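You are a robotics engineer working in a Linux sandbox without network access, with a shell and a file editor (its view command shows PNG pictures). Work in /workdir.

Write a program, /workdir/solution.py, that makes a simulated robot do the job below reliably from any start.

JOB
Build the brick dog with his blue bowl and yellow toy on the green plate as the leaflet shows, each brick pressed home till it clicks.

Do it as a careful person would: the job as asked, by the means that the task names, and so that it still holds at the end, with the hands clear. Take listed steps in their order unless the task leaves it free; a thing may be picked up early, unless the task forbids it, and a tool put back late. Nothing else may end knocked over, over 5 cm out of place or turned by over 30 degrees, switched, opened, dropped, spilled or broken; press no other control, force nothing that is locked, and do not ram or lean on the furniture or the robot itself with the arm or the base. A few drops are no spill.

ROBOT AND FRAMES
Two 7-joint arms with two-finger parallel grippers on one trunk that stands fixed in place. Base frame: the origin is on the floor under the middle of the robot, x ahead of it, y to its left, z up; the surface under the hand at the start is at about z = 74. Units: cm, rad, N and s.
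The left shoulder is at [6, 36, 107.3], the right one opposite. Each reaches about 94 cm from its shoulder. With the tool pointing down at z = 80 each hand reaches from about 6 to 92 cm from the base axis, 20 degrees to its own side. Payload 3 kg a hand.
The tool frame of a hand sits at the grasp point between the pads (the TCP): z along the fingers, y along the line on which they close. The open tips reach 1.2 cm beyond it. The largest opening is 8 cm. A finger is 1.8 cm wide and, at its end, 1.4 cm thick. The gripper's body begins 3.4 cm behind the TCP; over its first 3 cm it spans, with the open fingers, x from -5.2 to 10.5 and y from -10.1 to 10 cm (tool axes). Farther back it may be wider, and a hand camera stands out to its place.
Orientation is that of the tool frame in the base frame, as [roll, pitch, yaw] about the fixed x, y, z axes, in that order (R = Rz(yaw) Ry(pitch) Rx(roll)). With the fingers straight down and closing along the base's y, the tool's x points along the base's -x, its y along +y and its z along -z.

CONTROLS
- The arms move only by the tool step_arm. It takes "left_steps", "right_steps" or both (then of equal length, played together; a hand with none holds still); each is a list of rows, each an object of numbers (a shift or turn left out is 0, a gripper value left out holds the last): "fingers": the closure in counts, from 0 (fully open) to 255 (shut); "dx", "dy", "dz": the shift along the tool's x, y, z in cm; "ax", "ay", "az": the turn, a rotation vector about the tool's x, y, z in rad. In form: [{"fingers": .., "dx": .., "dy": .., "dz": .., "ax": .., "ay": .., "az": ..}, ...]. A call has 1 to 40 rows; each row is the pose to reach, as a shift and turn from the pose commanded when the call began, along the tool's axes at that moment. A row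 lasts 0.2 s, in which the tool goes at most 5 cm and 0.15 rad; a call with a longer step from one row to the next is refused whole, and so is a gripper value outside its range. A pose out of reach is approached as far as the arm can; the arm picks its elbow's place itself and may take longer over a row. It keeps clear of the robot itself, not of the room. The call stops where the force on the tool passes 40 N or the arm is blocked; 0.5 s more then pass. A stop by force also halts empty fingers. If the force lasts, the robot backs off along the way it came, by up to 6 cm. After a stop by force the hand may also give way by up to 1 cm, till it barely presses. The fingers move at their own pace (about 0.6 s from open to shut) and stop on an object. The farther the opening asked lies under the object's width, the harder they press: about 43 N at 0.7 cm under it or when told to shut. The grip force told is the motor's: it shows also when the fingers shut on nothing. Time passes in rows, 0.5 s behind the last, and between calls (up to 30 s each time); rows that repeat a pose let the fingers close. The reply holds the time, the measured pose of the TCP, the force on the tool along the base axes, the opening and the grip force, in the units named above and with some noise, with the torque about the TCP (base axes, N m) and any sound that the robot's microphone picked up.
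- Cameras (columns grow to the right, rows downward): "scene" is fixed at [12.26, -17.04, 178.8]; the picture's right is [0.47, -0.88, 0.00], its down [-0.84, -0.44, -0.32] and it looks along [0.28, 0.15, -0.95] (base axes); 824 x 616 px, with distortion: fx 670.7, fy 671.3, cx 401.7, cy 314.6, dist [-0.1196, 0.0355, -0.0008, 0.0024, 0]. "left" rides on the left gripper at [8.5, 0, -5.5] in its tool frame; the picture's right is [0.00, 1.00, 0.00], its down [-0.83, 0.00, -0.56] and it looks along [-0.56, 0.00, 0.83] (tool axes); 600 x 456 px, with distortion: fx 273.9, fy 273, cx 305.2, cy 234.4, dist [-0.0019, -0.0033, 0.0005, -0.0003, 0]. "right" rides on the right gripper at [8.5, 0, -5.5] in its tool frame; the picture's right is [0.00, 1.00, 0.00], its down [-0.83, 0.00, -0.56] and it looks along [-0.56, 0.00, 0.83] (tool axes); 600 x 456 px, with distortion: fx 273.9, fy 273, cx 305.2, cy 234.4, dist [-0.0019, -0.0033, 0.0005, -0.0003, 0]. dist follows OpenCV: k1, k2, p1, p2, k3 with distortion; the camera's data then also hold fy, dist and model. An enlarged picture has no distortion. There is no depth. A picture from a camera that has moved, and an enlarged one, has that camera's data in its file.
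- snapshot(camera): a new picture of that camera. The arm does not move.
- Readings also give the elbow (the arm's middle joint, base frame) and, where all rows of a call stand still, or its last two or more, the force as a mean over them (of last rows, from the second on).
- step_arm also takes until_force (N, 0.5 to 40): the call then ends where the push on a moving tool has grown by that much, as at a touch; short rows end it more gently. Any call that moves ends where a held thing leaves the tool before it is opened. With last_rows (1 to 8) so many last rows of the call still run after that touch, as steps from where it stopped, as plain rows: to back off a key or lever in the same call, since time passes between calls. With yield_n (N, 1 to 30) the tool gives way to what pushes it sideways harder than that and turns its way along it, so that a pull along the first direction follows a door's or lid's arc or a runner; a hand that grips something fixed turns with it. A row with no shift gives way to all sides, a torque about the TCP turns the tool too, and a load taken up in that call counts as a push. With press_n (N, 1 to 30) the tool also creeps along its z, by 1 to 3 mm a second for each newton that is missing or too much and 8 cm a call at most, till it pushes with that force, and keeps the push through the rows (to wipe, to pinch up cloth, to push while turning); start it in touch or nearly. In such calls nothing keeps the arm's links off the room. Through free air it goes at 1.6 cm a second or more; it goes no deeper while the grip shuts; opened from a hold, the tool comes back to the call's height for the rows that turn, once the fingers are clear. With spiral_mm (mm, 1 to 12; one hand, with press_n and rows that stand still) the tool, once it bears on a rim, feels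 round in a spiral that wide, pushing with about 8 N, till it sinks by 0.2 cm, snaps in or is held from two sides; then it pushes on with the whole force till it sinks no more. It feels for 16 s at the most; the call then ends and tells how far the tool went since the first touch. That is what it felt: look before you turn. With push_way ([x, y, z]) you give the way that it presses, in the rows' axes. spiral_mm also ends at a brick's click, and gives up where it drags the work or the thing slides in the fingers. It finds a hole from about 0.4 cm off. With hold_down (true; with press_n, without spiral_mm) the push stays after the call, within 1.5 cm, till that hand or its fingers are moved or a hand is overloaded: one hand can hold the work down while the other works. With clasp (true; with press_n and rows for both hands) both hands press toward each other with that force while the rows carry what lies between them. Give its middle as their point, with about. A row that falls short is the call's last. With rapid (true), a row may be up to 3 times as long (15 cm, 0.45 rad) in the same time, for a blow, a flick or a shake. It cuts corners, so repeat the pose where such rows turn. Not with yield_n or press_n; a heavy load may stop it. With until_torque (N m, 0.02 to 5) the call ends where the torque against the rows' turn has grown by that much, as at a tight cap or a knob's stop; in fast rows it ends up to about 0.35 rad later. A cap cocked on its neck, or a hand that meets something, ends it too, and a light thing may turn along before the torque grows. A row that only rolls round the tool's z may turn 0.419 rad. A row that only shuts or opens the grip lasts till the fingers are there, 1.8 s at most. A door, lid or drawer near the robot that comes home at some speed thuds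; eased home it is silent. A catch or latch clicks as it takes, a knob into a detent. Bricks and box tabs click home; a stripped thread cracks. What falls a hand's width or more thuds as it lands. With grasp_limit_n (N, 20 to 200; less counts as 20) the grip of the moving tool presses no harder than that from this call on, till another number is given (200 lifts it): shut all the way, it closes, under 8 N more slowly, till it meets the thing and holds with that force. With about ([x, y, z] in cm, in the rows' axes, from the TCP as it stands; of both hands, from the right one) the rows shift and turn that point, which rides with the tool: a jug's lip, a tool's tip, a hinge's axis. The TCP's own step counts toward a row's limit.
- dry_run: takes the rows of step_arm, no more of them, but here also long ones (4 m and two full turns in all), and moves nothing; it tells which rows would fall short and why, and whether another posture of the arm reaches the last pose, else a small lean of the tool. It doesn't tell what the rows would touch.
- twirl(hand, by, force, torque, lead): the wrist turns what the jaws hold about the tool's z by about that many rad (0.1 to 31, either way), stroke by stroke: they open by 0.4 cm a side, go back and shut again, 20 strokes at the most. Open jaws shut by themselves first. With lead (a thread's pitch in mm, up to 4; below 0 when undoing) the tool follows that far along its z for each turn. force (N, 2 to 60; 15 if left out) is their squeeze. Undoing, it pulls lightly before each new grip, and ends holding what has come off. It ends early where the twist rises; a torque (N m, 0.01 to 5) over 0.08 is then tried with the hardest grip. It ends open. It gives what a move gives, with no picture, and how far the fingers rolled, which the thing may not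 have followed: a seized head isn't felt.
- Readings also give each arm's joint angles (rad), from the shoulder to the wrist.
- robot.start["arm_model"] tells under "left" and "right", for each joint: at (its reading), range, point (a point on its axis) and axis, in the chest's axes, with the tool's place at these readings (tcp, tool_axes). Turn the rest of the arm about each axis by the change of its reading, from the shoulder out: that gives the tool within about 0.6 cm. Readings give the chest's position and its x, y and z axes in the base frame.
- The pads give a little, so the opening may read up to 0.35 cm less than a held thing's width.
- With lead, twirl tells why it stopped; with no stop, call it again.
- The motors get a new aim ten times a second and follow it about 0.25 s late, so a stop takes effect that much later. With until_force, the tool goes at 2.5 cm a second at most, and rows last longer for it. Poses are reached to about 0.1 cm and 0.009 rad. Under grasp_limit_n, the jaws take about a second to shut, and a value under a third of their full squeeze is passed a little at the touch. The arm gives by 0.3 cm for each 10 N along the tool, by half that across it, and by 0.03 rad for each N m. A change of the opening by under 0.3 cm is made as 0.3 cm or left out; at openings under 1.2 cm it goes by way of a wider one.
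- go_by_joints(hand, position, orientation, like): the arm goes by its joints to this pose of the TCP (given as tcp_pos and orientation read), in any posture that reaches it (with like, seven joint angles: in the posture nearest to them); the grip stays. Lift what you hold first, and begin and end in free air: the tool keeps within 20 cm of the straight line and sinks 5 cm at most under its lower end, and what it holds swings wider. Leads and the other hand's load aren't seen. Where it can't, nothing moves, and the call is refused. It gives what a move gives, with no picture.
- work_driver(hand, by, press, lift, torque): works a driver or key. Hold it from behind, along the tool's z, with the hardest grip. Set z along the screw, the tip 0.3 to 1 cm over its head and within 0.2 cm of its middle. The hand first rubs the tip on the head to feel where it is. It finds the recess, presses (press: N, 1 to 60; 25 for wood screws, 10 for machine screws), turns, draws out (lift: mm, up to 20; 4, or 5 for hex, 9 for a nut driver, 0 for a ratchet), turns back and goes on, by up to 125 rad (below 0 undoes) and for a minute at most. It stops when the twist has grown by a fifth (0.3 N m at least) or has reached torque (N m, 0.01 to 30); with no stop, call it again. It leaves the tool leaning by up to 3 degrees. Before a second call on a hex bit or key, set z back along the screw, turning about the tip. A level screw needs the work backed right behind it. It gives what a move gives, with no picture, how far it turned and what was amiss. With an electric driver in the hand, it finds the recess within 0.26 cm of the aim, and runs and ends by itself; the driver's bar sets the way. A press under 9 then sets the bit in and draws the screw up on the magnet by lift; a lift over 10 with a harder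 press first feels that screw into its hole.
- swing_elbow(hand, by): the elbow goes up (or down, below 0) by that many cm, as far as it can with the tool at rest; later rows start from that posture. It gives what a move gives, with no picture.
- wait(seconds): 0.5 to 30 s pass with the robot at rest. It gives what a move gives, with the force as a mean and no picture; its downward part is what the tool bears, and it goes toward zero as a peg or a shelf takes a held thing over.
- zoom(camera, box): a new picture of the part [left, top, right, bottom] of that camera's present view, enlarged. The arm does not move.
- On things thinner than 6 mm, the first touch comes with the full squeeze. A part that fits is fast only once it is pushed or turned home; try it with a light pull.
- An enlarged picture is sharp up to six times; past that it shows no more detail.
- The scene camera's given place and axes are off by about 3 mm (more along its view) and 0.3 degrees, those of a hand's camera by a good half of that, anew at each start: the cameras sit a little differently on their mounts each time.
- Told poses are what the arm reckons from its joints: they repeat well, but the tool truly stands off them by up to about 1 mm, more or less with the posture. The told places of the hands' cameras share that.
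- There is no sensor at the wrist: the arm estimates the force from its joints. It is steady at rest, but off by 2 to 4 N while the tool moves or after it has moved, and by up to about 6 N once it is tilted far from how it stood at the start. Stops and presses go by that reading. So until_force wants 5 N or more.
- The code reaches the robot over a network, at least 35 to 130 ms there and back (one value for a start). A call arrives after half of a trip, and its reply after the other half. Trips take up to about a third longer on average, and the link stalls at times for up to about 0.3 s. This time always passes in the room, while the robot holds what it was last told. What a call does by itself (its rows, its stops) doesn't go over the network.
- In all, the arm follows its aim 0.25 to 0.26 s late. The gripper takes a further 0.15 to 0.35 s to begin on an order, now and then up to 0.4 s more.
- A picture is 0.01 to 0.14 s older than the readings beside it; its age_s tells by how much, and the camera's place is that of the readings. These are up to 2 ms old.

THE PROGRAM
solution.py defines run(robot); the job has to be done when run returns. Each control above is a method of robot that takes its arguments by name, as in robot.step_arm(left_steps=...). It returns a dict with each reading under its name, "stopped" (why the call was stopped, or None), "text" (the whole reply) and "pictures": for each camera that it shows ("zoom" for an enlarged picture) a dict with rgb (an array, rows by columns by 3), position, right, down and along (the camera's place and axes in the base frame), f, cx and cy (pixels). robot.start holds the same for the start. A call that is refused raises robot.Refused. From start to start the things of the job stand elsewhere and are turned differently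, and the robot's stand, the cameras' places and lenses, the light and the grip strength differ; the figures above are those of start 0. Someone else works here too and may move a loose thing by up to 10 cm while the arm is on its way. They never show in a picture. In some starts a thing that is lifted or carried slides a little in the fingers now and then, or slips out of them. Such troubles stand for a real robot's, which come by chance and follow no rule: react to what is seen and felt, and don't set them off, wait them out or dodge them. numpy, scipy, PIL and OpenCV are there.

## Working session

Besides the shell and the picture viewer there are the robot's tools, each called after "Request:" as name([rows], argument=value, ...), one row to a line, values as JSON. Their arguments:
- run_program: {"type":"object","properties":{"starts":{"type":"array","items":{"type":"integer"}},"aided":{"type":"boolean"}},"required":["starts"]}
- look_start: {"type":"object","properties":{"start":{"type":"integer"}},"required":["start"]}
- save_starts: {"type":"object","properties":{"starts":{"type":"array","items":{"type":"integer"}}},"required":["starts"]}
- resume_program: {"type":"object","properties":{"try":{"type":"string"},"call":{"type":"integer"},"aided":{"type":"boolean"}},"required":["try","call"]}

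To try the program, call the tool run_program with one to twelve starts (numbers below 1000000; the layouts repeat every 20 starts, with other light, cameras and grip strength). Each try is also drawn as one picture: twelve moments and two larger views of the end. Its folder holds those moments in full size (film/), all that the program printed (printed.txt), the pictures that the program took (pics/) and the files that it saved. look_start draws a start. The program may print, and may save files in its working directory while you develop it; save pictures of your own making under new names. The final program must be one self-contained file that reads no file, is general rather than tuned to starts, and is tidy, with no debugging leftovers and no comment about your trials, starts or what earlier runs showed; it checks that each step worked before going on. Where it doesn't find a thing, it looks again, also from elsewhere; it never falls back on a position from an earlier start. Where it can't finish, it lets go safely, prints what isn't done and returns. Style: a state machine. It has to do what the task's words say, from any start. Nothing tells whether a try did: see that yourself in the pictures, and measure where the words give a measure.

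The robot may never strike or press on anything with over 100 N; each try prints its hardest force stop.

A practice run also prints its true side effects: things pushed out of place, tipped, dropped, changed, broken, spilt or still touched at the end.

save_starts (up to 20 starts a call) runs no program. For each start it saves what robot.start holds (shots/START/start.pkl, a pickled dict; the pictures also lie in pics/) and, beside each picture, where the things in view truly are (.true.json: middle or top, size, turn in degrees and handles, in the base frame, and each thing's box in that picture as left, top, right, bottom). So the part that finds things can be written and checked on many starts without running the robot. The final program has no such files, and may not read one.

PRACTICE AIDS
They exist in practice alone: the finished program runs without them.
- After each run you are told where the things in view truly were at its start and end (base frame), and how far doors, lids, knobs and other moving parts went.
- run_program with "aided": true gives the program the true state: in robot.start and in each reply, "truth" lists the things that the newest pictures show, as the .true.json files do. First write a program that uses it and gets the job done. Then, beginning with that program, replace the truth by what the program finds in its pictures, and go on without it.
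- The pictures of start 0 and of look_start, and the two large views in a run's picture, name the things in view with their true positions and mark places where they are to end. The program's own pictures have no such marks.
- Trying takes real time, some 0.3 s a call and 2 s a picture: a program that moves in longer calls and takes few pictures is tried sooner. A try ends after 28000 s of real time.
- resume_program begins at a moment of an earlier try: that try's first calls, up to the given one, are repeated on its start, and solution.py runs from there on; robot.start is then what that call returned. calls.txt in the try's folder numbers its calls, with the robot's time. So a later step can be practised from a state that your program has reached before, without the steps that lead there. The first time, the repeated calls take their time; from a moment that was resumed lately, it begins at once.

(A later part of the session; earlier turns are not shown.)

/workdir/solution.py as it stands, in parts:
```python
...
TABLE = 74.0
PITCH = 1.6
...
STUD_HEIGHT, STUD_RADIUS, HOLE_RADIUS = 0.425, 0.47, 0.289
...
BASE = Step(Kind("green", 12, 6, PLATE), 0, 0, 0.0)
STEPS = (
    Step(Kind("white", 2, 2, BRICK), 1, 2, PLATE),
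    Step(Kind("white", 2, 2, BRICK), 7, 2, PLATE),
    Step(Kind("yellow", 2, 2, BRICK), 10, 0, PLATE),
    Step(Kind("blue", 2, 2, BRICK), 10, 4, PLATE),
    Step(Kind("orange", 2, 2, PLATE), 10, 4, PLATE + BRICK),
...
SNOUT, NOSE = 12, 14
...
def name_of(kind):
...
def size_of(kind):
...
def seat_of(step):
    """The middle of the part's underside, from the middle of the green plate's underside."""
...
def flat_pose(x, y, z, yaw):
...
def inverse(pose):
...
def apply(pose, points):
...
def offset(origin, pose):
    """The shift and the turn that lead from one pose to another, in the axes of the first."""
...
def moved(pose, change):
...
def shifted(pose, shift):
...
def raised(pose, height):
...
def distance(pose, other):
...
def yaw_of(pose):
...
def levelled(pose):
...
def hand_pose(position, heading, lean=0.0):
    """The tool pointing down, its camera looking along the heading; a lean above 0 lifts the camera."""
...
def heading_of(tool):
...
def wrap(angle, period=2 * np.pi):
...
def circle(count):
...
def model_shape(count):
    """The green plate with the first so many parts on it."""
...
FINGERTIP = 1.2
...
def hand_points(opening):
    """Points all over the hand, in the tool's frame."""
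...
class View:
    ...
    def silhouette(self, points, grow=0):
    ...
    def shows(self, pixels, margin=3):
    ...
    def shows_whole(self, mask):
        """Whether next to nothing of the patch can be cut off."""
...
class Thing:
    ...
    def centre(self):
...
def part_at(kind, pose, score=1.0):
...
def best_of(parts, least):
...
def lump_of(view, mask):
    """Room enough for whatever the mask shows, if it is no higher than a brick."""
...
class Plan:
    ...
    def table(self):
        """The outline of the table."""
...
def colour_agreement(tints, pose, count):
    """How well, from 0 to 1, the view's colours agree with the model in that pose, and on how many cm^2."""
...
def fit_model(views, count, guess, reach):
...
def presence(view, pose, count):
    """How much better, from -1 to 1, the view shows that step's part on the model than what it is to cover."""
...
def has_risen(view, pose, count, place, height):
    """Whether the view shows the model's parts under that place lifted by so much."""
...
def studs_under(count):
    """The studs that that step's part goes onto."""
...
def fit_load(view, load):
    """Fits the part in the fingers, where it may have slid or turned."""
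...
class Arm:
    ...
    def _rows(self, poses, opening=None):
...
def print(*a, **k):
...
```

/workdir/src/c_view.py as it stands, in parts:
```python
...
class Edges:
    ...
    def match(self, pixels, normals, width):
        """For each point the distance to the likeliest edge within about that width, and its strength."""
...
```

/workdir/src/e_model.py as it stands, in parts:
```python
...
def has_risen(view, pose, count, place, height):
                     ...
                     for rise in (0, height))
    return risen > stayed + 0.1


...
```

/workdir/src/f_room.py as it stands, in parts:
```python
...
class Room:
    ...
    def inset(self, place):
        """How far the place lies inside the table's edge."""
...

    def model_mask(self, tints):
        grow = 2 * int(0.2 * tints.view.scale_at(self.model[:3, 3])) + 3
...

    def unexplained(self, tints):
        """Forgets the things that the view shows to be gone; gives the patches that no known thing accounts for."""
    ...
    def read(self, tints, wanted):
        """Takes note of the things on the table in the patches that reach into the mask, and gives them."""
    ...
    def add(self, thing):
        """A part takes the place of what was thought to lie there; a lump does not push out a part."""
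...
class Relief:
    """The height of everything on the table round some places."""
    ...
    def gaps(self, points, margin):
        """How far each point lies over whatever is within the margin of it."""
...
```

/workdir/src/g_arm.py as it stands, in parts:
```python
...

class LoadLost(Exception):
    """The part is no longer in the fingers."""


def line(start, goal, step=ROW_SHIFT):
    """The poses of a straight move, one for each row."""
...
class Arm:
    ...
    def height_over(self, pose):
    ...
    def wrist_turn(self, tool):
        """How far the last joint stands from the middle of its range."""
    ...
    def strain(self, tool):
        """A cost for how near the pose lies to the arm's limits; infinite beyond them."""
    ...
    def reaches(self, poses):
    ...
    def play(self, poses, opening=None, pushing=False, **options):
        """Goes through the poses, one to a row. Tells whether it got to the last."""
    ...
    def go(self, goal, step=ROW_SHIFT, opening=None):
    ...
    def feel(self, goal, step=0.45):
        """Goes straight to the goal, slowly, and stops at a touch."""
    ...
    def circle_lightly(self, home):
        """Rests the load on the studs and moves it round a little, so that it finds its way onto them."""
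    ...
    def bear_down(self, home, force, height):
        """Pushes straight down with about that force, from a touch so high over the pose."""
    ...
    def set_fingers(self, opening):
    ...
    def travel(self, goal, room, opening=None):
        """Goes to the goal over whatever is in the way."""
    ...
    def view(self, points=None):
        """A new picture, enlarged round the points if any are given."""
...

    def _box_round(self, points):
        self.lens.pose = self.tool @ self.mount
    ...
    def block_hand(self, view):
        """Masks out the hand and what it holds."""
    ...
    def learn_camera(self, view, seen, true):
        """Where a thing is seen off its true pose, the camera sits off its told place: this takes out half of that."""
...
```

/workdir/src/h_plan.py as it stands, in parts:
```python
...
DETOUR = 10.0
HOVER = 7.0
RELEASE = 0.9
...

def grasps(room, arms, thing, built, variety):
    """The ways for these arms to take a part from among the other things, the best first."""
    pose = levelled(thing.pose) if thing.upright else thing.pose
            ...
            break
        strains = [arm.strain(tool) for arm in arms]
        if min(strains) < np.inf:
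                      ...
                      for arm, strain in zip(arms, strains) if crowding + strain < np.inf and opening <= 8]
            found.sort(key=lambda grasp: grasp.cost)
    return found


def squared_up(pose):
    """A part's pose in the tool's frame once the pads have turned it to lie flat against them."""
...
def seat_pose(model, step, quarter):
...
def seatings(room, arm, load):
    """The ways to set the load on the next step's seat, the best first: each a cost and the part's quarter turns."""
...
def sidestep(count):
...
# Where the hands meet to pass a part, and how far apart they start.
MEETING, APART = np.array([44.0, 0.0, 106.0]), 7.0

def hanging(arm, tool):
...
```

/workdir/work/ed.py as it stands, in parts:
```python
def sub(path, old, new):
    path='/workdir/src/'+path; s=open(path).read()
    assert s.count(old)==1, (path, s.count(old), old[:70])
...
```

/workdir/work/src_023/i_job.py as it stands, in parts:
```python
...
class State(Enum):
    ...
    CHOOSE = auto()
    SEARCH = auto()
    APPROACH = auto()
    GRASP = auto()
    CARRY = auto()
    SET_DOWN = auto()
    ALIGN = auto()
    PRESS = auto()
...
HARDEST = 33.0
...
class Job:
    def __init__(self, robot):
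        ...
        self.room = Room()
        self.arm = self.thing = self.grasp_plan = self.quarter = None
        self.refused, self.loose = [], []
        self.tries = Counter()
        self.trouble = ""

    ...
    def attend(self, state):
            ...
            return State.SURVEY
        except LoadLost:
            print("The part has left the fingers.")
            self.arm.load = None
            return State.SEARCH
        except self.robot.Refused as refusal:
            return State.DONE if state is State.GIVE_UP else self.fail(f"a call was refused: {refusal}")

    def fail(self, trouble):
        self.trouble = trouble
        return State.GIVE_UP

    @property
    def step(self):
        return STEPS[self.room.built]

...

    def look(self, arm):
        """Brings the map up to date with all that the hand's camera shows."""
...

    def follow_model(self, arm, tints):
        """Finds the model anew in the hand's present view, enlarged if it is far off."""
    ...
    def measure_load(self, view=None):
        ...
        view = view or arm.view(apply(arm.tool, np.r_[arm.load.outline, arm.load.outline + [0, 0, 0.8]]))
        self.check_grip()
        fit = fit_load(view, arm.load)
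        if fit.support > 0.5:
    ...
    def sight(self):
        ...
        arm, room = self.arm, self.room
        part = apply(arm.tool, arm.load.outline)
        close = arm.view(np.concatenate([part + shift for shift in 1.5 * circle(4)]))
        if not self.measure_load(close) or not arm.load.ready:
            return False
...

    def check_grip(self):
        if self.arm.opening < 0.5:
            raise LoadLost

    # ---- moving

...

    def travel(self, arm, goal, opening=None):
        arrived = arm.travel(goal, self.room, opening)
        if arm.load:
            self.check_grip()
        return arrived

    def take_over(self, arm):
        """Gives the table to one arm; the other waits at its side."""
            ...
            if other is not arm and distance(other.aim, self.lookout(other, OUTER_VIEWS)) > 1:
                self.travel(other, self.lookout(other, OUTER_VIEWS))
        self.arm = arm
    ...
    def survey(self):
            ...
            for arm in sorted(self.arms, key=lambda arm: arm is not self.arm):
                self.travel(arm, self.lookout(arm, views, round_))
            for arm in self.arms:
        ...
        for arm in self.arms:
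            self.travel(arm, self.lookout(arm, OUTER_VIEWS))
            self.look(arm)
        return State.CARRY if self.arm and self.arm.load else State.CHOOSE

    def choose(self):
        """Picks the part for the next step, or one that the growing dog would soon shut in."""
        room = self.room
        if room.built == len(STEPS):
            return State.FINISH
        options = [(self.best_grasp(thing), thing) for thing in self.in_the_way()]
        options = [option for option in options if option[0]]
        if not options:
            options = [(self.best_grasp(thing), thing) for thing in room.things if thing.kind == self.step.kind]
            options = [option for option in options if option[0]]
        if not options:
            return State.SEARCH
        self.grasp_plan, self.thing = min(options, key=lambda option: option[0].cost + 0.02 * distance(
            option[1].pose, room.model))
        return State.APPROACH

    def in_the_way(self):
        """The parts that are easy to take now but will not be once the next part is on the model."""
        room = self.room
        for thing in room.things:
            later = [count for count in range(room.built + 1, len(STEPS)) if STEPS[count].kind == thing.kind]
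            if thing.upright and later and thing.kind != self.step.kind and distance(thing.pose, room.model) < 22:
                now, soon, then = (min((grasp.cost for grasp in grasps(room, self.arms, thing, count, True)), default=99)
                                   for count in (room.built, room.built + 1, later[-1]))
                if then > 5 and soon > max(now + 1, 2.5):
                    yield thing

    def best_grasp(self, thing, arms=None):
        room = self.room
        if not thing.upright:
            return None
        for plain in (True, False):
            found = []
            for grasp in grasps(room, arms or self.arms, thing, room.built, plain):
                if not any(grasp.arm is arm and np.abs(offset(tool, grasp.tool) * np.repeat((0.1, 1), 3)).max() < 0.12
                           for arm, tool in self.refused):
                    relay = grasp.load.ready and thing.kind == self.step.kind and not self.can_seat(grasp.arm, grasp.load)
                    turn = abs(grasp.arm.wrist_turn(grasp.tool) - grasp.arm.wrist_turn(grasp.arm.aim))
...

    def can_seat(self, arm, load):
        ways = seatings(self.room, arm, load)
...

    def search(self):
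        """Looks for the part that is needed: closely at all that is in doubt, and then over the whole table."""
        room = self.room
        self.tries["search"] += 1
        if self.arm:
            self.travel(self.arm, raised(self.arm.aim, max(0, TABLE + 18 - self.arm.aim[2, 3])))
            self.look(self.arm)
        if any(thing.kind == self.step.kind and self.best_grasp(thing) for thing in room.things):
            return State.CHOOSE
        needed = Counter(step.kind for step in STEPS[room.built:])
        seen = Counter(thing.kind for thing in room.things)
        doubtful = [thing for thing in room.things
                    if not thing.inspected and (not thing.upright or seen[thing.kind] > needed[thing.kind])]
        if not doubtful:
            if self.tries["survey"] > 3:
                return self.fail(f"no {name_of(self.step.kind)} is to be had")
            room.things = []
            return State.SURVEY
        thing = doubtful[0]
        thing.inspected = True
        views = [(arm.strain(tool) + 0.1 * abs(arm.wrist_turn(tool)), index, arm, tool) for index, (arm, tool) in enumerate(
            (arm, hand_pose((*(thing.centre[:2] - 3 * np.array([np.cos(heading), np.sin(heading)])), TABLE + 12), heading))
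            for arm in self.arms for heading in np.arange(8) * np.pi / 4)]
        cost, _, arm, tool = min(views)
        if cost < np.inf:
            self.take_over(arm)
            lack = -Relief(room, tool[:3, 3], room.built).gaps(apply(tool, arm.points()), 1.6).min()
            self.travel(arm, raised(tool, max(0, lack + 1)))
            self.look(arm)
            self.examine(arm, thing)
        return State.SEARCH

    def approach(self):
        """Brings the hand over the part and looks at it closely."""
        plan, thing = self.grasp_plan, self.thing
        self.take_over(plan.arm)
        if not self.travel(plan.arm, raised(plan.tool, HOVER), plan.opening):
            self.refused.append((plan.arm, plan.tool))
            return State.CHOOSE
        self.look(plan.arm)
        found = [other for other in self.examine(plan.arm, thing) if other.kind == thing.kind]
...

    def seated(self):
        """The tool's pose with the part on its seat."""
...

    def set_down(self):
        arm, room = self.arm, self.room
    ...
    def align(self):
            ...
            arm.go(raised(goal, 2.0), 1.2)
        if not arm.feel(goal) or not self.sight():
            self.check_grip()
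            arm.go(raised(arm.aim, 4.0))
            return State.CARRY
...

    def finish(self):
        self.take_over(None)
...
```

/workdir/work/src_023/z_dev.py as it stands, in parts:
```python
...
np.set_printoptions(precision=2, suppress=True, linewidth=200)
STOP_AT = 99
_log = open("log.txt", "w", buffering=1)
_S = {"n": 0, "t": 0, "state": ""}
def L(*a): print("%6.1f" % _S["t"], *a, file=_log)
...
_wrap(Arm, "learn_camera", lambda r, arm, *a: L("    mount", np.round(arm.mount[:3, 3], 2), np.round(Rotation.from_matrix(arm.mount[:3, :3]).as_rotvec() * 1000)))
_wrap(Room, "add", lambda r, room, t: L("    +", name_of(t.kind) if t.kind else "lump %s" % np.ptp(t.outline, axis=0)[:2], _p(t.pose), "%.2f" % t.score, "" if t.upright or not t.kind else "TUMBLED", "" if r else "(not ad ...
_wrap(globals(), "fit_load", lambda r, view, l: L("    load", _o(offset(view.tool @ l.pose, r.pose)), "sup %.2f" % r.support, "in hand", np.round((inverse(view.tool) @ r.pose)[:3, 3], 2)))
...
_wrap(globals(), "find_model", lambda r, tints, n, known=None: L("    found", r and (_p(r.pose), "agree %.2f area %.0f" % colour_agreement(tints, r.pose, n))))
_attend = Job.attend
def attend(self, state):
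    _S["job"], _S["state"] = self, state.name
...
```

```bash
cd /workdir/work && python - <<'EOF'
from ed import *
J='i_job.py'
sub(J,'''    SEARCH = auto()
''','''    SEARCH = auto()
    RECOVER = auto()
    SCAN = auto()
''')
sub(J,'''    SET_DOWN = auto()
''','''    HAND_OVER = auto()
    SET_DOWN = auto()
''')
sub(J,'''class LoadLost(Exception):
    """The part is no longer in the fingers."""


''','')
sub(J,'''        self.arm = self.thing = self.grasp_plan = self.quarter = None
        self.refused, self.loose = [], []
''','''        self.arm = self.thing = self.grasp_plan = self.quarter = None
        # The kind of part that has fallen, the tool poses that did not work out, and the steps to press on again.
        self.lost, self.refused, self.loose = None, [], []
''')
sub(J,'''        except LoadLost:
            print("The part has left the fingers.")
            self.arm.load = None
            return State.SEARCH
''','''        except LoadLost as loss:
            self.lost = loss.args[0]
            print(f"The {name_of(self.lost)} has slipped out of the fingers.")
            return State.RECOVER
''')
between(J,'    def look(self, arm):','    def follow_model','''    def look(self, arm, kind=None):
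        """Brings the map up to date with all that the hand's camera shows."""
        tints = self.tints(arm)
        agreement, area = colour_agreement(tints, self.room.model, self.room.built)
        if area > 40 and agreement < 0.7:
            self.follow_model(arm, tints)
        for patch, scale in self.room.unexplained(tints):
            lump = lump_of(tints.view, patch)
            if patch.sum() > 150 * scale ** 2 or self.room.inset(lump.centre) < 1.0:
                continue
            if tints.view.shows_whole(patch):
                self.examine(arm, lump, kind)
            else:
                self.room.add(lump)

    def examine(self, arm, thing, kind=None):
        """What an enlarged picture shows in the thing's place. A part of the given kind is looked for in any tilt."""
        room = self.room
        tints = self.tints(arm, np.concatenate([thing.outline + shift for shift in 1.8 * circle(4)]))
        wanted = tints.view.silhouette(thing.outline) > 0
        found = room.read(tints, wanted)
        best = best_of(found, 0)
        if kind and not (best and best.upright and best.score > 0.7 and not room.on_model(best)):
            fallen = room.fallen(tints, kind, wanted, [thing, *found])
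            if fallen and (best is None or fallen.score > best.score + 0.04):
                room.things = [other for other in room.things if other is not thing and other is not best]
                room.add(fallen)
                return [fallen]
        return found

''')
sub(J,'''        self.check_grip()
        fit = fit_load(view, arm.load)''','''        fit = fit_load(view, arm.load)''')
sub(J,'''        part = apply(arm.tool, arm.load.outline)
        close = arm.view(np.concatenate([part + shift for shift in 1.5 * circle(4)]))
        if not self''','''        close = arm.view_of_load()
        if not self''')
sub('g_arm.py','''    def _box_round(''','''    def view_of_load(self):
        """An enlarged picture of the load and of what lies round it."""
        part = apply(self.tool, self.load.outline)
        return self.view(np.concatenate([part + shift for shift in 1.5 * circle(4)]))

    def _box_round(''')
sub(J,'''    def check_grip(self):
        if self.arm.opening < 0.5:
            raise LoadLost

''','')
sub(J,'''    def travel(self, arm, goal, opening=None):
        arrived = arm.travel(goal, self.room, opening)
        if arm.load:
            self.check_grip()
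        return arrived

''','''    def hover(self, arm, tool, opening=None):
        """Takes the hand to that pose, or as far over it as it takes to be clear of everything."""
        points = hand_points(opening) if opening else arm.points()
        lack = -Relief(self.room, tool[:3, 3], self.room.built).gaps(apply(tool, points), 1.2).min()
        return arm.travel(raised(tool, max(0, lack + 0.5)), self.room, opening)

    def is_refused(self, arm, tool):
        return any(arm is other and np.abs(offset(pose, tool) * np.repeat((0.1, 1), 3)).max() < 0.12
                   for other, pose in self.refused)

''')
s=open('/workdir/src/'+J).read()
import re
s=s.replace('self.travel(other, self.lookout(other, OUTER_VIEWS))','other.travel(self.lookout(other, OUTER_VIEWS), self.room)')
s=s.replace('self.travel(arm, self.lookout(arm, views, round_))','arm.travel(self.lookout(arm, views, round_), room)')
s=s.replace('self.travel(arm, self.lookout(arm, OUTER_VIEWS))','arm.travel(self.lookout(arm, OUTER_VIEWS), room)')
open('/workdir/src/'+J,'w').write(s)
sub(J,'''        arm.load = None

    # ---- states''','''        arm.load = None

    def lift_off(self):
        """Lifts the load off the model. Where it has caught on the studs and takes them along, it is set back."""
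        arm, room, start = self.arm, self.room, self.arm.aim
        underside = (arm.tool @ arm.load.pose)[:3, 3]
        arm.go(raised(start, 0.8), 0.3)
        caught = has_risen(arm.block_hand(arm.view_of_load()), room.model, room.built, underside, 0.8)
        arm.go(raised(start, 0 if caught else 4.0), 0.3 if caught else 1.4)
        return not caught

    # ---- states''')
between(J,'    def choose(self):','    def can_seat','''    def choose(self):
        """Picks the part for the next step, or first one that is in the way or that the growing dog would shut in."""
        room = self.room
        wanted = [thing for thing in room.things if room.built < len(STEPS) and thing.kind == self.step.kind]
        for things in ([thing for thing in room.things if thing.kind and room.on_model(thing)], self.shut_in(), wanted):
            options = [(grasp, thing) for thing in things for grasp in [self.best_grasp(thing)] if grasp]
            if options:
                self.grasp_plan, self.thing = min(options, key=lambda option: option[0].cost + 0.02 * distance(
                    option[1].pose, room.model))
                return State.APPROACH
        return State.SEARCH

    def shut_in(self):
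        """The parts that are easy to take now but will not be once the next part is on the model."""
        room = self.room
        for thing in room.things:
            later = [count for count in range(room.built + 1, len(STEPS)) if STEPS[count].kind == thing.kind]
            if thing.upright and later and thing.kind != self.step.kind and distance(thing.pose, room.model) < 22:
                now, soon, then = (min((grasp.cost for grasp in grasps(room, self.arms, thing, count, 0)), default=99)
                                   for count in (room.built, room.built + 1, later[-1]))
                if then > 5 and soon > max(now + 1, 2.5):
                    yield thing

    def best_grasp(self, thing):
        best = None
        for variety in (0, 1, 2) if thing.upright else (2,):
            found = []
            for grasp in grasps(self.room, self.arms, thing, self.room.built, variety, self.is_refused):
                relay = grasp.load.ready and thing.kind == self.step.kind and not self.can_seat(grasp.arm, grasp.load)
                turn = abs(grasp.arm.wrist_turn(grasp.tool) - grasp.arm.wrist_turn(grasp.arm.aim))
                found.append(grasp._replace(cost=grasp.cost + DETOUR * relay + 0.15 * turn + 0.3 * (grasp.arm is not self.arm)))
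            best = min(found, key=lambda grasp: grasp.cost, default=None)
            if best and (best.cost < 5 or variety):
                break
        return best

''')
sub('h_plan.py','def grasps(room, arms, thing, built, variety):\n    """The ways for these arms to take a part from among the other things, the best first."""','def grasps(room, arms, thing, built, variety, refused=lambda arm, tool: False):\n    """The best few ways for these arms to take a part from among the other things."""')
sub('h_plan.py','strains = [arm.strain(tool) for arm in arms]','strains = [np.inf if refused(arm, tool) else arm.strain(tool) for arm in arms]')
sub('h_plan.py','''            found.sort(key=lambda grasp: grasp.cost)
    return found
''','''            found.sort(key=lambda grasp: grasp.cost)
    return found[:8]
''')
sub('f_room.py','''    def model_mask(''','''    def on_model(self, thing):
        """Whether any of the thing lies over the green plate."""
        places = apply(inverse(self.model), np.r_[thing.outline, [thing.centre]])[:, :2]
        return bool((np.abs(places) < size_of(BASE.kind)[:2] / 2 - 0.25).all(1).any())

    def model_mask(''')
between(J,'    def search(self):','    def seated(self):','''    def search(self):
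        """Looks for the part that is needed: closely at all that is in doubt, on the model, and over the whole table."""
        room, kind = self.room, self.step.kind
        needed = Counter(step.kind for step in STEPS[room.built:])
        seen = Counter(thing.kind for thing in room.things)
        doubtful = [thing for thing in room.things
                    if not thing.inspected and (not thing.upright or seen[thing.kind] > needed[thing.kind])]
        if not doubtful:
            if self.tries["scan"] == 0:
                self.lost = kind
                return State.SCAN
            if self.tries["survey"] > 2:
                return self.fail(f"no {name_of(kind)} is to be had")
            room.things, self.tries["scan"] = [], 0
            self.refused.clear()
            return State.SURVEY
        thing = max(doubtful, key=lambda thing: (thing.kind == kind, room.inset(thing.centre) > 2.5))
        thing.inspected = True
        if self.look_from([(*(thing.centre[:2] - 3 * way[:2]), TABLE + 12, np.arctan2(way[1], way[0])) for way in circle(8)]):
            for found in self.examine(self.arm, thing, kind):
                found.inspected = True
        return State.CHOOSE

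    def look_from(self, places):
        """Looks down from the handiest of these places, each with a heading. Tells whether one was in reach."""
        options = [(arm, hand_pose(place[:3], place[3])) for arm in self.arms for place in places]
        arm, tool = min(options, key=lambda option: option[0].strain(option[1]) + (option[0] is not self.arm)
                        + 0.1 * abs(option[0].wrist_turn(option[1])))
        if arm.strain(tool) == np.inf:
            return False
        self.take_over(arm)
        self.hover(arm, tool)
        self.look(arm)
        return True

    def recover(self):
        """Looks for a part that has just fallen, on the table under the hand."""
        arm, room = self.arm, self.room
        known = sum(thing.kind == self.lost for thing in room.things)
        self.tries["scan"] = 0
        if arm.aim[2, 2] > -0.6:
            self.hang_down()
        self.hover(arm, hand_pose((*arm.aim[:2, 3], TABLE + 18), heading_of(arm.aim)))
        self.look(arm, self.lost)
        return State.CHOOSE if sum(thing.kind == self.lost for thing in room.things) > known else State.SCAN

    def scan(self):
        """Looks for a fallen part on and round the model, from one side after another."""
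        room, turn = self.room, (1, 3, 0, 2)[self.tries["scan"]] * np.pi / 2
        self.tries["scan"] += 1
        known = sum(thing.kind == self.lost for thing in room.things)
        if self.look_from([(*room.model[:2, 3], TABLE + 17, yaw_of(room.model) + turn)]):
            tints = self.tints(self.arm, apply(room.model, model_shape(room.built).outline * 1.3))
            room.model = fit_model([tints.view], room.built, room.model, 0.3).pose
            part = room.fallen(tints, self.lost, tints.filled)
            if part:
                room.add(part)
        found = sum(thing.kind == self.lost for thing in room.things) > known
        return State.CHOOSE if found or self.tries["scan"] == 4 else State.SCAN

    def approach(self):
        """Brings the hand over the part and looks at it closely."""
        plan, thing = self.grasp_plan, self.thing
        self.take_over(plan.arm)
        if not self.hover(plan.arm, hand_pose(plan.tool[:3, 3] + [0, 0, HOVER], heading_of(plan.tool)), plan.opening):
            self.refused.append((plan.arm, plan.tool))
            return State.CHOOSE
        self.look(plan.arm)
        found = [other for other in self.examine(plan.arm, thing, thing.kind) if other.kind == thing.kind]
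        if not found:
            if thing in self.room.things:
                self.room.things.remove(thing)
            self.refused.append((plan.arm, plan.tool))
            return State.CHOOSE
        self.thing = min(found, key=lambda other: distance(other.pose, thing.pose))
        self.thing.inspected = True
        self.grasp_plan = self.best_grasp(self.thing)
        if self.grasp_plan is None:
            return State.CHOOSE
        near = self.grasp_plan.arm is plan.arm and distance(plan.tool, self.grasp_plan.tool) < 1.5
        if near and abs(wrap(heading_of(self.grasp_plan.tool) - heading_of(plan.tool))) < 0.35:
            return State.GRASP
        self.tries["approach"] += 1
        return State.GRASP if self.tries["approach"] % 3 == 0 else State.APPROACH

    def grasp(self):
        """Goes down on the part, takes it and makes sure that it came along."""
        plan, room = self.grasp_plan, self.room
        arm, closing = plan.arm, plan.tool[:3, 1]
        over = shifted(plan.tool, 3 * ([0, 0, 1] - closing[2] * closing))
        top = raised(over, HOVER - 4)
        self.take_over(arm)
        if distance(arm.aim, top) > 2.5 or np.linalg.norm(offset(arm.aim, top)[3:]) > 0.35:
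            self.hover(arm, top, plan.opening)
        if not arm.reaches([over, plan.tool]):
            self.refused.append((arm, plan.tool))
            return State.CHOOSE
        arm.play(line(arm.aim, top) + line(top, over, 1.5), plan.opening)
        arm.feel(plan.tool)
        if distance(arm.tool, plan.tool) < 0.3:
            arm.set_fingers(0.0)
        squared = plan.load._replace(pose=squared_up(plan.load.pose))
        if not squared.width - 0.45 < arm.opening < plan.load.width + 0.1:
            arm.set_fingers(plan.opening)
            arm.play(line(arm.aim, over, 1.5) + line(over, top))
            self.tries["missed"] += 1
            if self.tries["missed"] > 1:
                self.refused.append((arm, plan.tool))
            return State.APPROACH
        room.things.remove(self.thing)
        arm.load = squared if arm.opening < squared.width else plan.load
        if not room.on_model(self.thing):
            arm.go(raised(over, 1.0), 1.4)
        elif not self.lift_off():
            seat = apply(room.model, seat_of(self.step))
            if self.thing.kind == self.step.kind and np.linalg.norm(self.thing.pose[:3, 3] - seat) < 0.8:
                return self.release(False)
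            self.let_go(RELEASE)
            arm.go(top)
            return self.fail(f"the {name_of(self.thing.kind)} is stuck on the wrong studs")
        return State.CARRY if self.measure_load() else State.SET_DOWN

    def carry(self):
        """Takes the part over its seat, unless it cannot go straight onto the model."""
        arm, room = self.arm, self.room
        self.take_over(arm)
        if arm.load.upside_down:
            return State.HAND_OVER
        if arm.load.kind != self.step.kind or not arm.load.ready or not self.can_seat(arm, arm.load):
            return State.SET_DOWN
        self.quarter = seatings(room, arm, arm.load)[0][1]
        if not arm.travel(raised(self.seated(), 6.0), room):
            return State.CARRY
        tints = self.tints(arm)
        before = room.model
        self.follow_model(arm, tints)
        if distance(before, room.model) > 1.5 or abs(wrap(yaw_of(before) - yaw_of(room.model))) > 0.2:
            self.look(arm)
            return State.CARRY
        seen = inverse(tints.view.pose) @ room.model
        arm.learn_camera(tints.view, room.model, levelled(room.model))
        room.model = tints.view.pose @ seen
        return State.ALIGN

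''')
between(J,'    def set_down(self):','    def finish(self):','''    def hand_over(self):
        """Turns a part over: the other hand takes it from the side of its studs."""
        giver, taker = sorted(self.arms, key=lambda arm: arm is not self.arm)
        ways = handovers(giver, taker)
        if not ways:
            return State.SET_DOWN
        give, plan = ways[0]
        held = inverse(give @ giver.load.pose) @ plan.tool
        for arm, tool, opening in ((giver, give, None), (taker, moved(plan.tool, (0, 0, -APART, 0, 0, 0)), plan.opening)):
            arm.travel(hanging(arm, tool), self.room, opening)
            if not arm.reaches(line(arm.aim, tool)[-40:]) or not arm.go(tool):
                self.hang_down()
                return State.SET_DOWN
        self.measure_load()
        take = giver.tool @ giver.load.pose @ held
        taker.go(moved(take, (0, 0, -3, 0, 0, 0)), 1.5)
        if taker.feel(take):
            taker.set_fingers(0.0)
        if abs(taker.opening - plan.load.width) < 0.45:
            self.let_go(1.6)
            self.arm, taker.load = taker, plan.load
        else:
            taker.set_fingers(plan.opening)
        self.hang_down()
        return State.CARRY if self.arm is taker and self.measure_load() else State.SET_DOWN

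    def hang_down(self):
        """Draws back the hands that point at each other, the empty one first, and points them down again."""
        for arm in sorted(self.arms, key=lambda arm: arm.load is not None):
            if arm.aim[2, 2] > -0.6:
                back = moved(arm.aim, (0, 0, -APART, 0, 0, 0))
                down = hand_pose(hanging(arm, back)[:3, 3], heading_of(hanging(arm, back)))
                arm.play(line(arm.aim, back, 1.5) + line(back, down) + [down])

    def set_down(self):
        """Puts the part on a free spot of the table, as upright as it can."""
        arm, room = self.arm, self.room
        self.take_over(arm)
        tool = free_spot(room, arm, self.builder(), self.is_refused)
        if tool is None:
            return self.fail("no free spot on the table")
        if not arm.travel(raised(tool, 5.0), room) or not arm.reaches([tool]):
            self.refused.append((arm, tool))
            return State.SET_DOWN
        self.look(arm)
        self.measure_load()
        spot = free_spot(room, arm, self.builder(), self.is_refused)
        if spot is None or distance(spot, tool) > 1.5 or np.linalg.norm(offset(spot, tool)[3:]) > 0.3:
            return State.SET_DOWN
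        arm.go(raised(spot, 2.8))
        arm.feel(raised(spot, 0.05))
        pose = arm.tool @ arm.load.pose
        room.add(part_at(arm.load.kind, levelled(pose) if arm.load.rights_itself else pose))
        self.let_go(1.6)
        arm.go(raised(arm.aim, HOVER), 2.4)
        return State.CHOOSE

    def align(self):
        """Holds the part just over the studs and measures it against the model."""
        arm, room = self.arm, self.room
        self.tries["align"] += 1
        if not self.measure_load() or not arm.load.ready or self.tries["align"] % 5 == 0:
            return State.SET_DOWN
        goal = shifted(self.seated(), 0.3 * room.model[:3, :3] @ sidestep(room.built) + [0, 0, 1.1])
        if arm.aim[2, 3] > goal[2, 3] + 2.5:
            arm.go(raised(goal, 2.0), 1.2)
        if not arm.feel(goal):
            return State.CARRY if self.lift_off() else self.release(False)
        if not self.sight():
            arm.go(raised(arm.aim, 4.0))
            return State.CARRY
        if arm.height_over(self.seated()) < 0.7:
            arm.go(raised(arm.aim, 1.0))
            return State.ALIGN
        return State.PRESS

    def press(self):
        """Sets the part on its studs and presses it home."""
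        arm = self.arm
        seated = moved(self.seated(), (DITHER[self.tries["press"] % len(DITHER)], 0, 0, 0, 0, 0))
        self.tries["press"] += 1
        arm.sounds = ""
        arm.go(raised(seated, 0.7), 0.2)
        arm.circle_lightly(seated)
        height = self.press_home(seated, self.room.built, arm.height_over(seated))
        if "pop" in arm.sounds and self.room.built == NOSE:
            self.loose = [SNOUT]
        if "click" in arm.sounds and height < 0.2:
            return self.release("pop" not in arm.sounds)
        return State.RESEAT

    def press_home(self, home, count, height):
        """Presses down on that step's part from a touch at that height, no harder than its studs call for.

        Gives the height at which the part is left.
        """
        arm = self.arm
        force, stalls = 2.5 + 3.0 * len(studs_under(count)), 0
        while stalls < 2 and "pop" not in arm.sounds and not ("click" in arm.sounds and height < 0.2):
            arm.bear_down(home, min(HARDEST, 1.25 * force) if stalls and count != NOSE else force, height)
            before, height = height, arm.height_over(home)
            stalls += before - height < 0.06 or height < -0.3
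        arm.play([raised(home, height - 0.03)] * 2, pushing=True)
        return height

    def release(self, firm):
        """Leaves the part on its seat. Unless it is known to be firm, it is to be pressed on again."""
        if self.loose or not firm:
            self.loose.append(self.room.built)
        self.let_go(RELEASE)
        self.arm.go(raised(self.arm.aim, HOVER), 2.4)
        return State.FIRM_UP if self.loose else State.VERIFY

    def reseat(self):
        """The part stands on the studs. That tells its height, and with it the picture tells its place exactly."""
        arm = self.arm
        worn_out = self.tries["press"] % len(DITHER) == 0
        if not self.loose and self.sight():
            height = arm.height_over(self.seated())
            if height < 0.17:
                return self.release(False)
            if not worn_out:
                if abs(height - STUD_HEIGHT) < 0.2:
                    ray = arm.load.pose[:3, 3] - arm.mount[:3, 3]
                    arm.load = arm.load._replace(pose=shifted(arm.load.pose, 0.8 * ray * (height - STUD_HEIGHT) / ray[2]))
                arm.go(raised(arm.aim, 0.5), 0.25)
                return State.PRESS
        if not self.lift_off():
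            return self.release(False)
        return State.FIRM_UP if self.loose else State.SET_DOWN if worn_out else State.CARRY

    def firm_up(self):
        """Presses on a part that has not clicked or has come loose: with the load, or else with the shut fingertips."""
        arm, room, count = self.arm, self.room, self.loose.pop(0)
        top = studs_under(count).mean(0) + [0, 0, STEPS[count].kind.height + STUD_HEIGHT]
        if arm.load:
            home = room.model @ flat_pose(*top, self.quarter * np.pi / 2) @ inverse(arm.load.pose)
        else:
            home = hand_pose(apply(room.model, top + [0, 0, FINGERTIP]), heading_of(arm.aim))
        arm.sounds = ""
        arm.go(raised(home, HOVER - 2), opening=None if arm.load else 0.0)
        arm.go(raised(home, 1.0), 1.0)
        height = self.press_home(home, count, STUD_HEIGHT)
        if "pop" in arm.sounds and count == NOSE and not self.tries["pops"] > 1:
            self.tries["pops"] += 1
            self.loose = [SNOUT]
        arm.go(raised(home, HOVER - 2), 2.4)
        if self.loose or arm.load:
            return State.FIRM_UP if self.loose else State.CARRY
        arm.set_fingers(2 * PITCH + RELEASE)
        if count == room.built and height > 0.25 and "click" not in arm.sounds:
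            self.lost = self.step.kind
            return State.RECOVER
        return State.VERIFY

    def verify(self):
        """Makes sure that the part has stayed on its seat."""
        arm, room = self.arm, self.room
        tints = self.tints(arm)
        if presence(tints.view, fit_model([tints.view], room.built, room.model, 0.3).pose, room.built) < -0.05:
            self.lost = self.step.kind
            print(f"The {name_of(self.lost)} has not stayed on.")
            return State.RECOVER
        print(f"{room.built + 1} of {len(STEPS)}: the {name_of(self.step.kind)} is home.")
        room.built += 1
        self.tries.clear()
        self.refused.clear()
        self.follow_model(arm, tints)
        return State.CHOOSE if room.built < len(STEPS) else State.FINISH

''')
sub(J,'''        wanted = [thing for thing in room.things if room.built < len(STEPS) and thing.kind == self.step.kind]
''','''        if room.built == len(STEPS):
            return State.FINISH
        wanted = [thing for thing in room.things if thing.kind == self.step.kind]
''')
sub(J,'''State.CHOOSE if room.built < len(STEPS) else State.FINISH''','State.CHOOSE')
EOF
cd /workdir && ./build.sh && python -m pyflakes solution.py 2>&1 | head; grep -n "self.travel\|check_grip\|\.heard(" src/*.py
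```

```text
2096 solution.py
python3.13: No module named pyflakes
src/g_arm.py:100:                self._check_grip()
src/g_arm.py:109:    def _check_grip(self):
```

```bash
cd /workdir/work && python - <<'EOF'
from ed import *
J='i_job.py'
sub(J,'''        if not arm.feel(goal):
            return State.CARRY if self.lift_off() else self.release(False)
        if not self.sight():
            arm.go(raised(arm.aim, 4.0))
            return State.CARRY
''','''        if not arm.feel(goal) or not self.sight():
            return State.CARRY if self.lift_off() else self.release(False)
''')
sub('e_model.py','return risen > stayed + 0.1','return risen > max(0.4, stayed + 0.1)')
sub(J,''' and count == NOSE and not self.tries["pops"] > 1:
            self.tries["pops"] += 1
''',''' and count == NOSE:
''')
sub(J,'''        if arm.aim[2, 2] > -0.6:
            self.hang_down()
        self.hover(''','''        self.hang_down()
        self.take_over(arm)
        self.hover(''')
sub(J,'"""Looks for a part that has just fallen, on the table under the hand."""','"""Looks for a part that has fallen or has been moved, on the table round the hand."""')
sub(J,'''            self.refused.append((plan.arm, plan.tool))
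            return State.CHOOSE
        self.thing = min(''','''            self.refused.append((plan.arm, plan.tool))
            self.lost = thing.kind
            return State.RECOVER if self.room.surplus(thing.kind) < 0 else State.CHOOSE
        self.thing = min(''')
sub('f_room.py','''    def on_model(''','''    def surplus(self, kind):
        """How many more loose parts of that kind are known than the model still needs."""
        return sum(thing.kind == kind for thing in self.things) - sum(step.kind == kind for step in STEPS[self.built:])

    def on_model(''')
sub(J,'''        needed = Counter(step.kind for step in STEPS[room.built:])
        seen = Counter(thing.kind for thing in room.things)
        doubtful = [thing for thing in room.things
                    if not thing.inspected and (not thing.upright or seen[thing.kind] > needed[thing.kind])]
''','''        doubtful = [thing for thing in room.things
                    if not thing.inspected and (not thing.upright or room.surplus(thing.kind) > 0)]
''')
sub(J,'if self.tries["survey"] > 2:','if self.tries["survey"] > 3:')
sub(J,'''        known = sum(thing.kind == self.lost for thing in room.things)
        self.tries["scan"] = 0''','''        known = room.surplus(self.lost)
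        self.tries["scan"] = 0''')
sub(J,'State.CHOOSE if sum(thing.kind == self.lost for thing in room.things) > known else','State.CHOOSE if room.surplus(self.lost) > known else')
sub(J,'''        known = sum(thing.kind == self.lost for thing in room.things)
        if self.look_from''','''        known = room.surplus(self.lost)
        if self.look_from''')
sub(J,'''        found = sum(thing.kind == self.lost for thing in room.things) > known
        return State.CHOOSE if found or self.tries["scan"] == 4 else State.SCAN''','''        return State.CHOOSE if room.surplus(self.lost) > known or self.tries["scan"] == 4 else State.SCAN''')
sub('h_plan.py','np.array([44.0, 0.0, 106.0])','np.array([44.0, 0.0, 102.0])')
Z='z_dev.py'
sub(Z,'STOP_AT = 99\n','STOP_AT = 99\nDROPS = 0.0\n')
sub(Z,'''"" if t.upright or not t.kind else "TUMBLED"''','''"" if t.upright or not t.kind else "TUMBLED up%s" % np.round(t.pose[:3, 2], 2)''')
sub(Z,'''_attend = Job.attend
''','''_wrap(globals(), "has_risen", lambda r, *a: L("    risen", r))
_wrap(globals(), "recognise_fallen", lambda r, tints, mask, kind, floors: L("    fallen?", name_of(kind), "floors", np.round(floors, 1), r and (_p(r.pose), "up%s" % np.round(r.pose[:3, 2], 2), "%.2f" % r.score)))
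_carry = Job.carry
def carry(self):
    arm, room = self.arm, self.room
    rng = _S.setdefault("rng", np.random.default_rng(int(1e4 * abs(arm.mount[0, 3] * 1e3)) % 2 ** 31))
    if DROPS and ("drop", room.built) not in _S and arm.load.ready and self.can_seat(arm, arm.load):
        _S["drop", room.built] = True
        if rng.random() < DROPS:
            self.take_over(arm)
            place = apply(room.model, (rng.uniform(-10.5, 10.5), rng.uniform(-5.5, 5.5), 0))
            tool = seat_pose(room.model, self.step, seatings(room, arm, arm.load)[0][1]) @ inverse(arm.load.pose)
            tool = hand_pose((*place[:2], TABLE + 3), heading_of(tool) + rng.uniform(-0.6, 0.6))
            way = rng.normal(size=3) * [1, 1, 0]; way *= rng.uniform(0, 3.5) / np.linalg.norm(way)
            rows = [shifted(tool, k * way) for k in range(-3, 3)]
            lack = max(-Relief(room, place, room.built).gaps(apply(p, arm.points()), 1.6).min() for p in rows)
            rows = [raised(p, max(0, lack) + rng.uniform(0.5, 5)) for p in rows[:1]] * 1 + rows[1:]
            rows = [raised(p, rows[0][2, 3] - p[2, 3]) for p in rows]
            if max(arm.strain(p) for p in rows) < 5:
                arm.travel(rows[0], room)
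                L("    DROP", name_of(arm.load.kind), "at", np.round(apply(inverse(room.model), rows[3][:3, 3]), 1), "speed %.0f" % (5 * np.linalg.norm(way)))
                kind, arm.load = arm.load.kind, None
                steps = arm._rows(rows[1:])
                for k, row in enumerate(steps):
                    if k: row["fingers"] = max(0, round(255 * (1 - (arm.opening + 1.5) / 8)))
                arm.reply = self.robot.step_arm(**{arm.side + "_steps": steps}); arm.aim = rows[-1]
                arm.set_fingers(0.0)
                raise LoadLost(kind)
    return _carry(self)
Job.carry = carry
_attend = Job.attend
''')
EOF
cd /workdir && ./build.sh && sed -i 's/^STOP_AT = 99/STOP_AT = 4/; s/^DROPS = 0.0/DROPS = 1.0/' solution.py
```

```text
2125 solution.py
```

Request:
run_program(starts=[0])

```text
start 0: the program ran to its end; ended at 309 s after 257 calls; force stops 0; side effects: none; picture: runs/025_start0/film.png
truly, at the start (base frame, cm): green base plate middle [41.6, -19.8, 74.5], turned 94.0 degrees; white two-by-two brick middle [30.9, -26.1, 75.2], turned 114.0 degrees; white two-by-two brick middle [56.5, 4.5, 75.2], turned -66.0 degrees; blue two-by-two brick middle [35.7, -35.5, 75.2], turned -54.0 degrees; yellow two-by-two brick middle [33.8, 7.5, 75.2], turned 35.0 degrees; brown two-by-eight building plate middle [30.3, -14.6, 74.5], turned -77.0 degrees; orange two-by-two building plate middle [46.5, 36.8, 74.5], turned -29.0 degrees; brown two-by-four brick middle [52.7, -41.0, 75.2], turned -22.0 degrees; white two-by-two brick middle [51.1, -16.7, 75.2], turned 38.0 degrees; brown two-by-two brick middle [51.8, 28.8, 75.2], turned -171.0 degrees; black two-by-two building plate middle [30.4, 38.4, 74.5],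 turned -2.0 degrees; red two-by-two building plate middle [69.3, -21.3, 74.5], turned -107.0 degrees; brown one-by-two brick middle [36.9, 15.8, 75.2], turned 15.0 degrees; beige two-by-three brick middle [55.3, 12.1, 75.2], turned 47.0 degrees; white one-by-two building plate middle [63.8, -30.5, 74.5], turned 99.0 degrees; black one-by-two building plate middle [56.4, 21.2, 74.5], turned 36.0 degrees
truly, at the end (base frame, cm): green base plate middle [41.9, -19.7, 74.5], turned 95.0 degrees; white two-by-two brick middle [41.4, -13.3, 75.8], turned 95.0 degrees; white two-by-two brick middle [53.6, -29.7, 75.2], turned -73.0 degrees; blue two-by-two brick middle [45.8, -27.4, 75.8], turned -85.0 degrees; yellow two-by-two brick middle [39.4, -27.9, 75.8], turned -175.0 degrees; brown two-by-eight building plate middle [30.3, -14.6, 74.5], turned -77.0 degrees; orange two-by-two building plate middle [46.5, 36.8, 74.5], turned -29.0 degrees; brown two-by-four brick middle [52.7, -41.0, 75.2], turned -22.0 degrees; white two-by-two brick middle [42.2, -22.9, 75.8], turned 5.0 degrees; brown two-by-two brick middle [51.8, 28.8, 75.2], turned -171.0 degrees; black two-by-two building plate middle [30.4, 38.4, 74.5], turned -2.0 degrees; red two-by-two building plate middle [69.3, -21.3, 74.5], turned -107.0 degrees; brown one-by-two brick middle [36.9, 15.8, 75.2], turned 15.0 degrees; beige two-by-three brick middle [55.3, 12.1, 75.2], turned 47.0 degrees; white one-by-two building plate middle [63.8, -30.5, 74.5], turned 99.0 degrees; black one-by-two building plate middle [56.4, 21.2, 74.5], turned 36.0 degrees
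The white 2x2 brick has slipped out of the fingers.
The white 2x2 brick has slipped out of the fingers.
The yellow 2x2 brick has slipped out of the fingers.
The blue 2x2 brick has slipped out of the fingers.
```

```bash
cd /workdir/work && cat > dr.py <<'EOF'
# dr.py RUN[_startN] : compact story of each drop
import sys,re,glob
for d in sorted(glob.glob('/workdir/runs/%s*'%sys.argv[1])):
    L=open(d+'/log.txt').read().split('\n'); print('==',d.split('/')[-1],sum('is home' in l for l in L),'home')
    on=False; out=''
    for i,l in enumerate(L):
        m=re.match(r' *[\d.]+ ([A-Z_]+) (\d+)',l)
        if 'DROP' in l or ('slipped' in l and not on) or 'not stayed' in l:
            if out: print(out)
            on=True; out='%d %s:'%(i+1,' '.join(l.split()[1:5]))
        elif on:
            if m: out+=' '+m.group(1)[:4].lower()
            elif 'pic' in l and 0: pass
            elif 'fallen?' in l:
                k=re.search(r"'(\[.*?\])', 'up(\[.*?\])', '(.*?)'",l)
                out+=' {z%.1f u%.2f s%s}'%(float(k.group(1).split()[2])-74,float(k.group(2)[1:-1].split()[2]),k.group(3)) if k else ' {-}'
            elif 'TUMBLED' in l and 'fallen?' not in L[i-1]: out+=' <T%.2f>'%float(re.search(r'up\[(.*?)\]',l).group(1).split()[2])
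            elif 'FALSE' in l: out+=' !'
            elif 'falls short' in l: out+=' short'
            elif 'risen True' in l: out+=' RISEN'
            elif 'slipped' in l and 'DROP' not in ''.join(L[i-3:i]): out+=' SLIP'
            elif 'is home' in l: print(out,'OK'); out=''; on=False
    if out: print(out,'END')
EOF
python dr.py 025; python st.py 025 | head -20
```

```text
== 025_start0 4 home
86 DROP white 2x2 brick: reco choo appr gras carr alig pres veri prin choo appr gras carr
160 DROP white 2x2 brick: reco scan {z1.9 u0.89 s0.87} choo appr appr <T-1.00> {z-0.2 u1.00 s0.81} gras carr set_ choo appr {z2.5 u0.01 s0.81} appr {z2.5 u0.00 s0.83} gras carr set_ choo appr gras carr alig pres veri prin choo appr gras carr
310 DROP yellow 2x2 brick: reco {z0.9 u1.00 s0.95} choo appr {z1.0 u1.00 s0.94} appr {z1.0 u1.00 s0.94} gras carr alig pres veri prin choo appr gras carr
395 DROP blue 2x2 brick: reco <T-0.00> {z1.0 u1.00 s0.90} choo appr <T-0.00> {z1.0 u1.00 s0.90} gras carr alig pres veri prin END
025_start0 SURV1 CHOO10 APPR13 GRAS10 CARR10 RECO4 ALIG4 PRES4 VERI4 PRIN4 SCAN1 SET_2
    172 SCAN 1 white 2x2 brick | 102.0 + white 2x2 brick [45.93 -21.33 75.86 y-61.6] 0.87 TUMBLED up[-0.4 -0.22 0.89]
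    187 APPROACH 1 white 2x2 b | 117.9 + white 2x2 brick [49.07 -22.59 76.31 y5.7] 0.68 TUMBLED up[-0. -0. -1.]
    217 APPROACH 1 white 2x2 b | 141.0 + white 2x2 brick [43.24 -22.81 76.48 y110.7] 0.81 TUMBLED up[0.94 0.35 0.01]
    223 APPROACH 1 white 2x2 b | 149.1 + white 2x2 brick [44.96 -22.12 76.50 y-69.4] 0.83 TUMBLED up[-0.94 -0.35 0. ]
    319 RECOVER 2 yellow 2x2 b | 220.1 + yellow 2x2 brick [45.19 -28.43 74.94 y79.5] 0.95 TUMBLED up[-0.01 0. 1. ]
    328 APPROACH 2 yellow 2x2  | 223.9 + yellow 2x2 brick [45.15 -28.40 74.96 y79.5] 0.94 TUMBLED up[-0.01 -0. 1. ]
    334 APPROACH 2 yellow 2x2  | 229.4 + yellow 2x2 brick [45.26 -28.36 74.96 y79.6] 0.94 TUMBLED up[0. 0. 1.]
    402 RECOVER 3 blue 2x2 bri | 276.9 + blue 2x2 brick [45.36 -17.14 75.58 y98.1] 0.66 TUMBLED up[ 0.99 0.14 -0. ]
    404 RECOVER 3 blue 2x2 bri | 276.9 + blue 2x2 brick [45.83 -17.13 74.97 y8.1] 0.90 TUMBLED up[0. 0. 1.]
    411 APPROACH 3 blue 2x2 br | 281.2 + blue 2x2 brick [45.23 -17.14 75.58 y98.1] 0.60 TUMBLED up[ 0.99 0.14 -0. ]
    413 APPROACH 3 blue 2x2 br | 281.2 + blue 2x2 brick [45.78 -17.10 74.97 y8.1] 0.90 TUMBLED up[0. 0. 1.]
```

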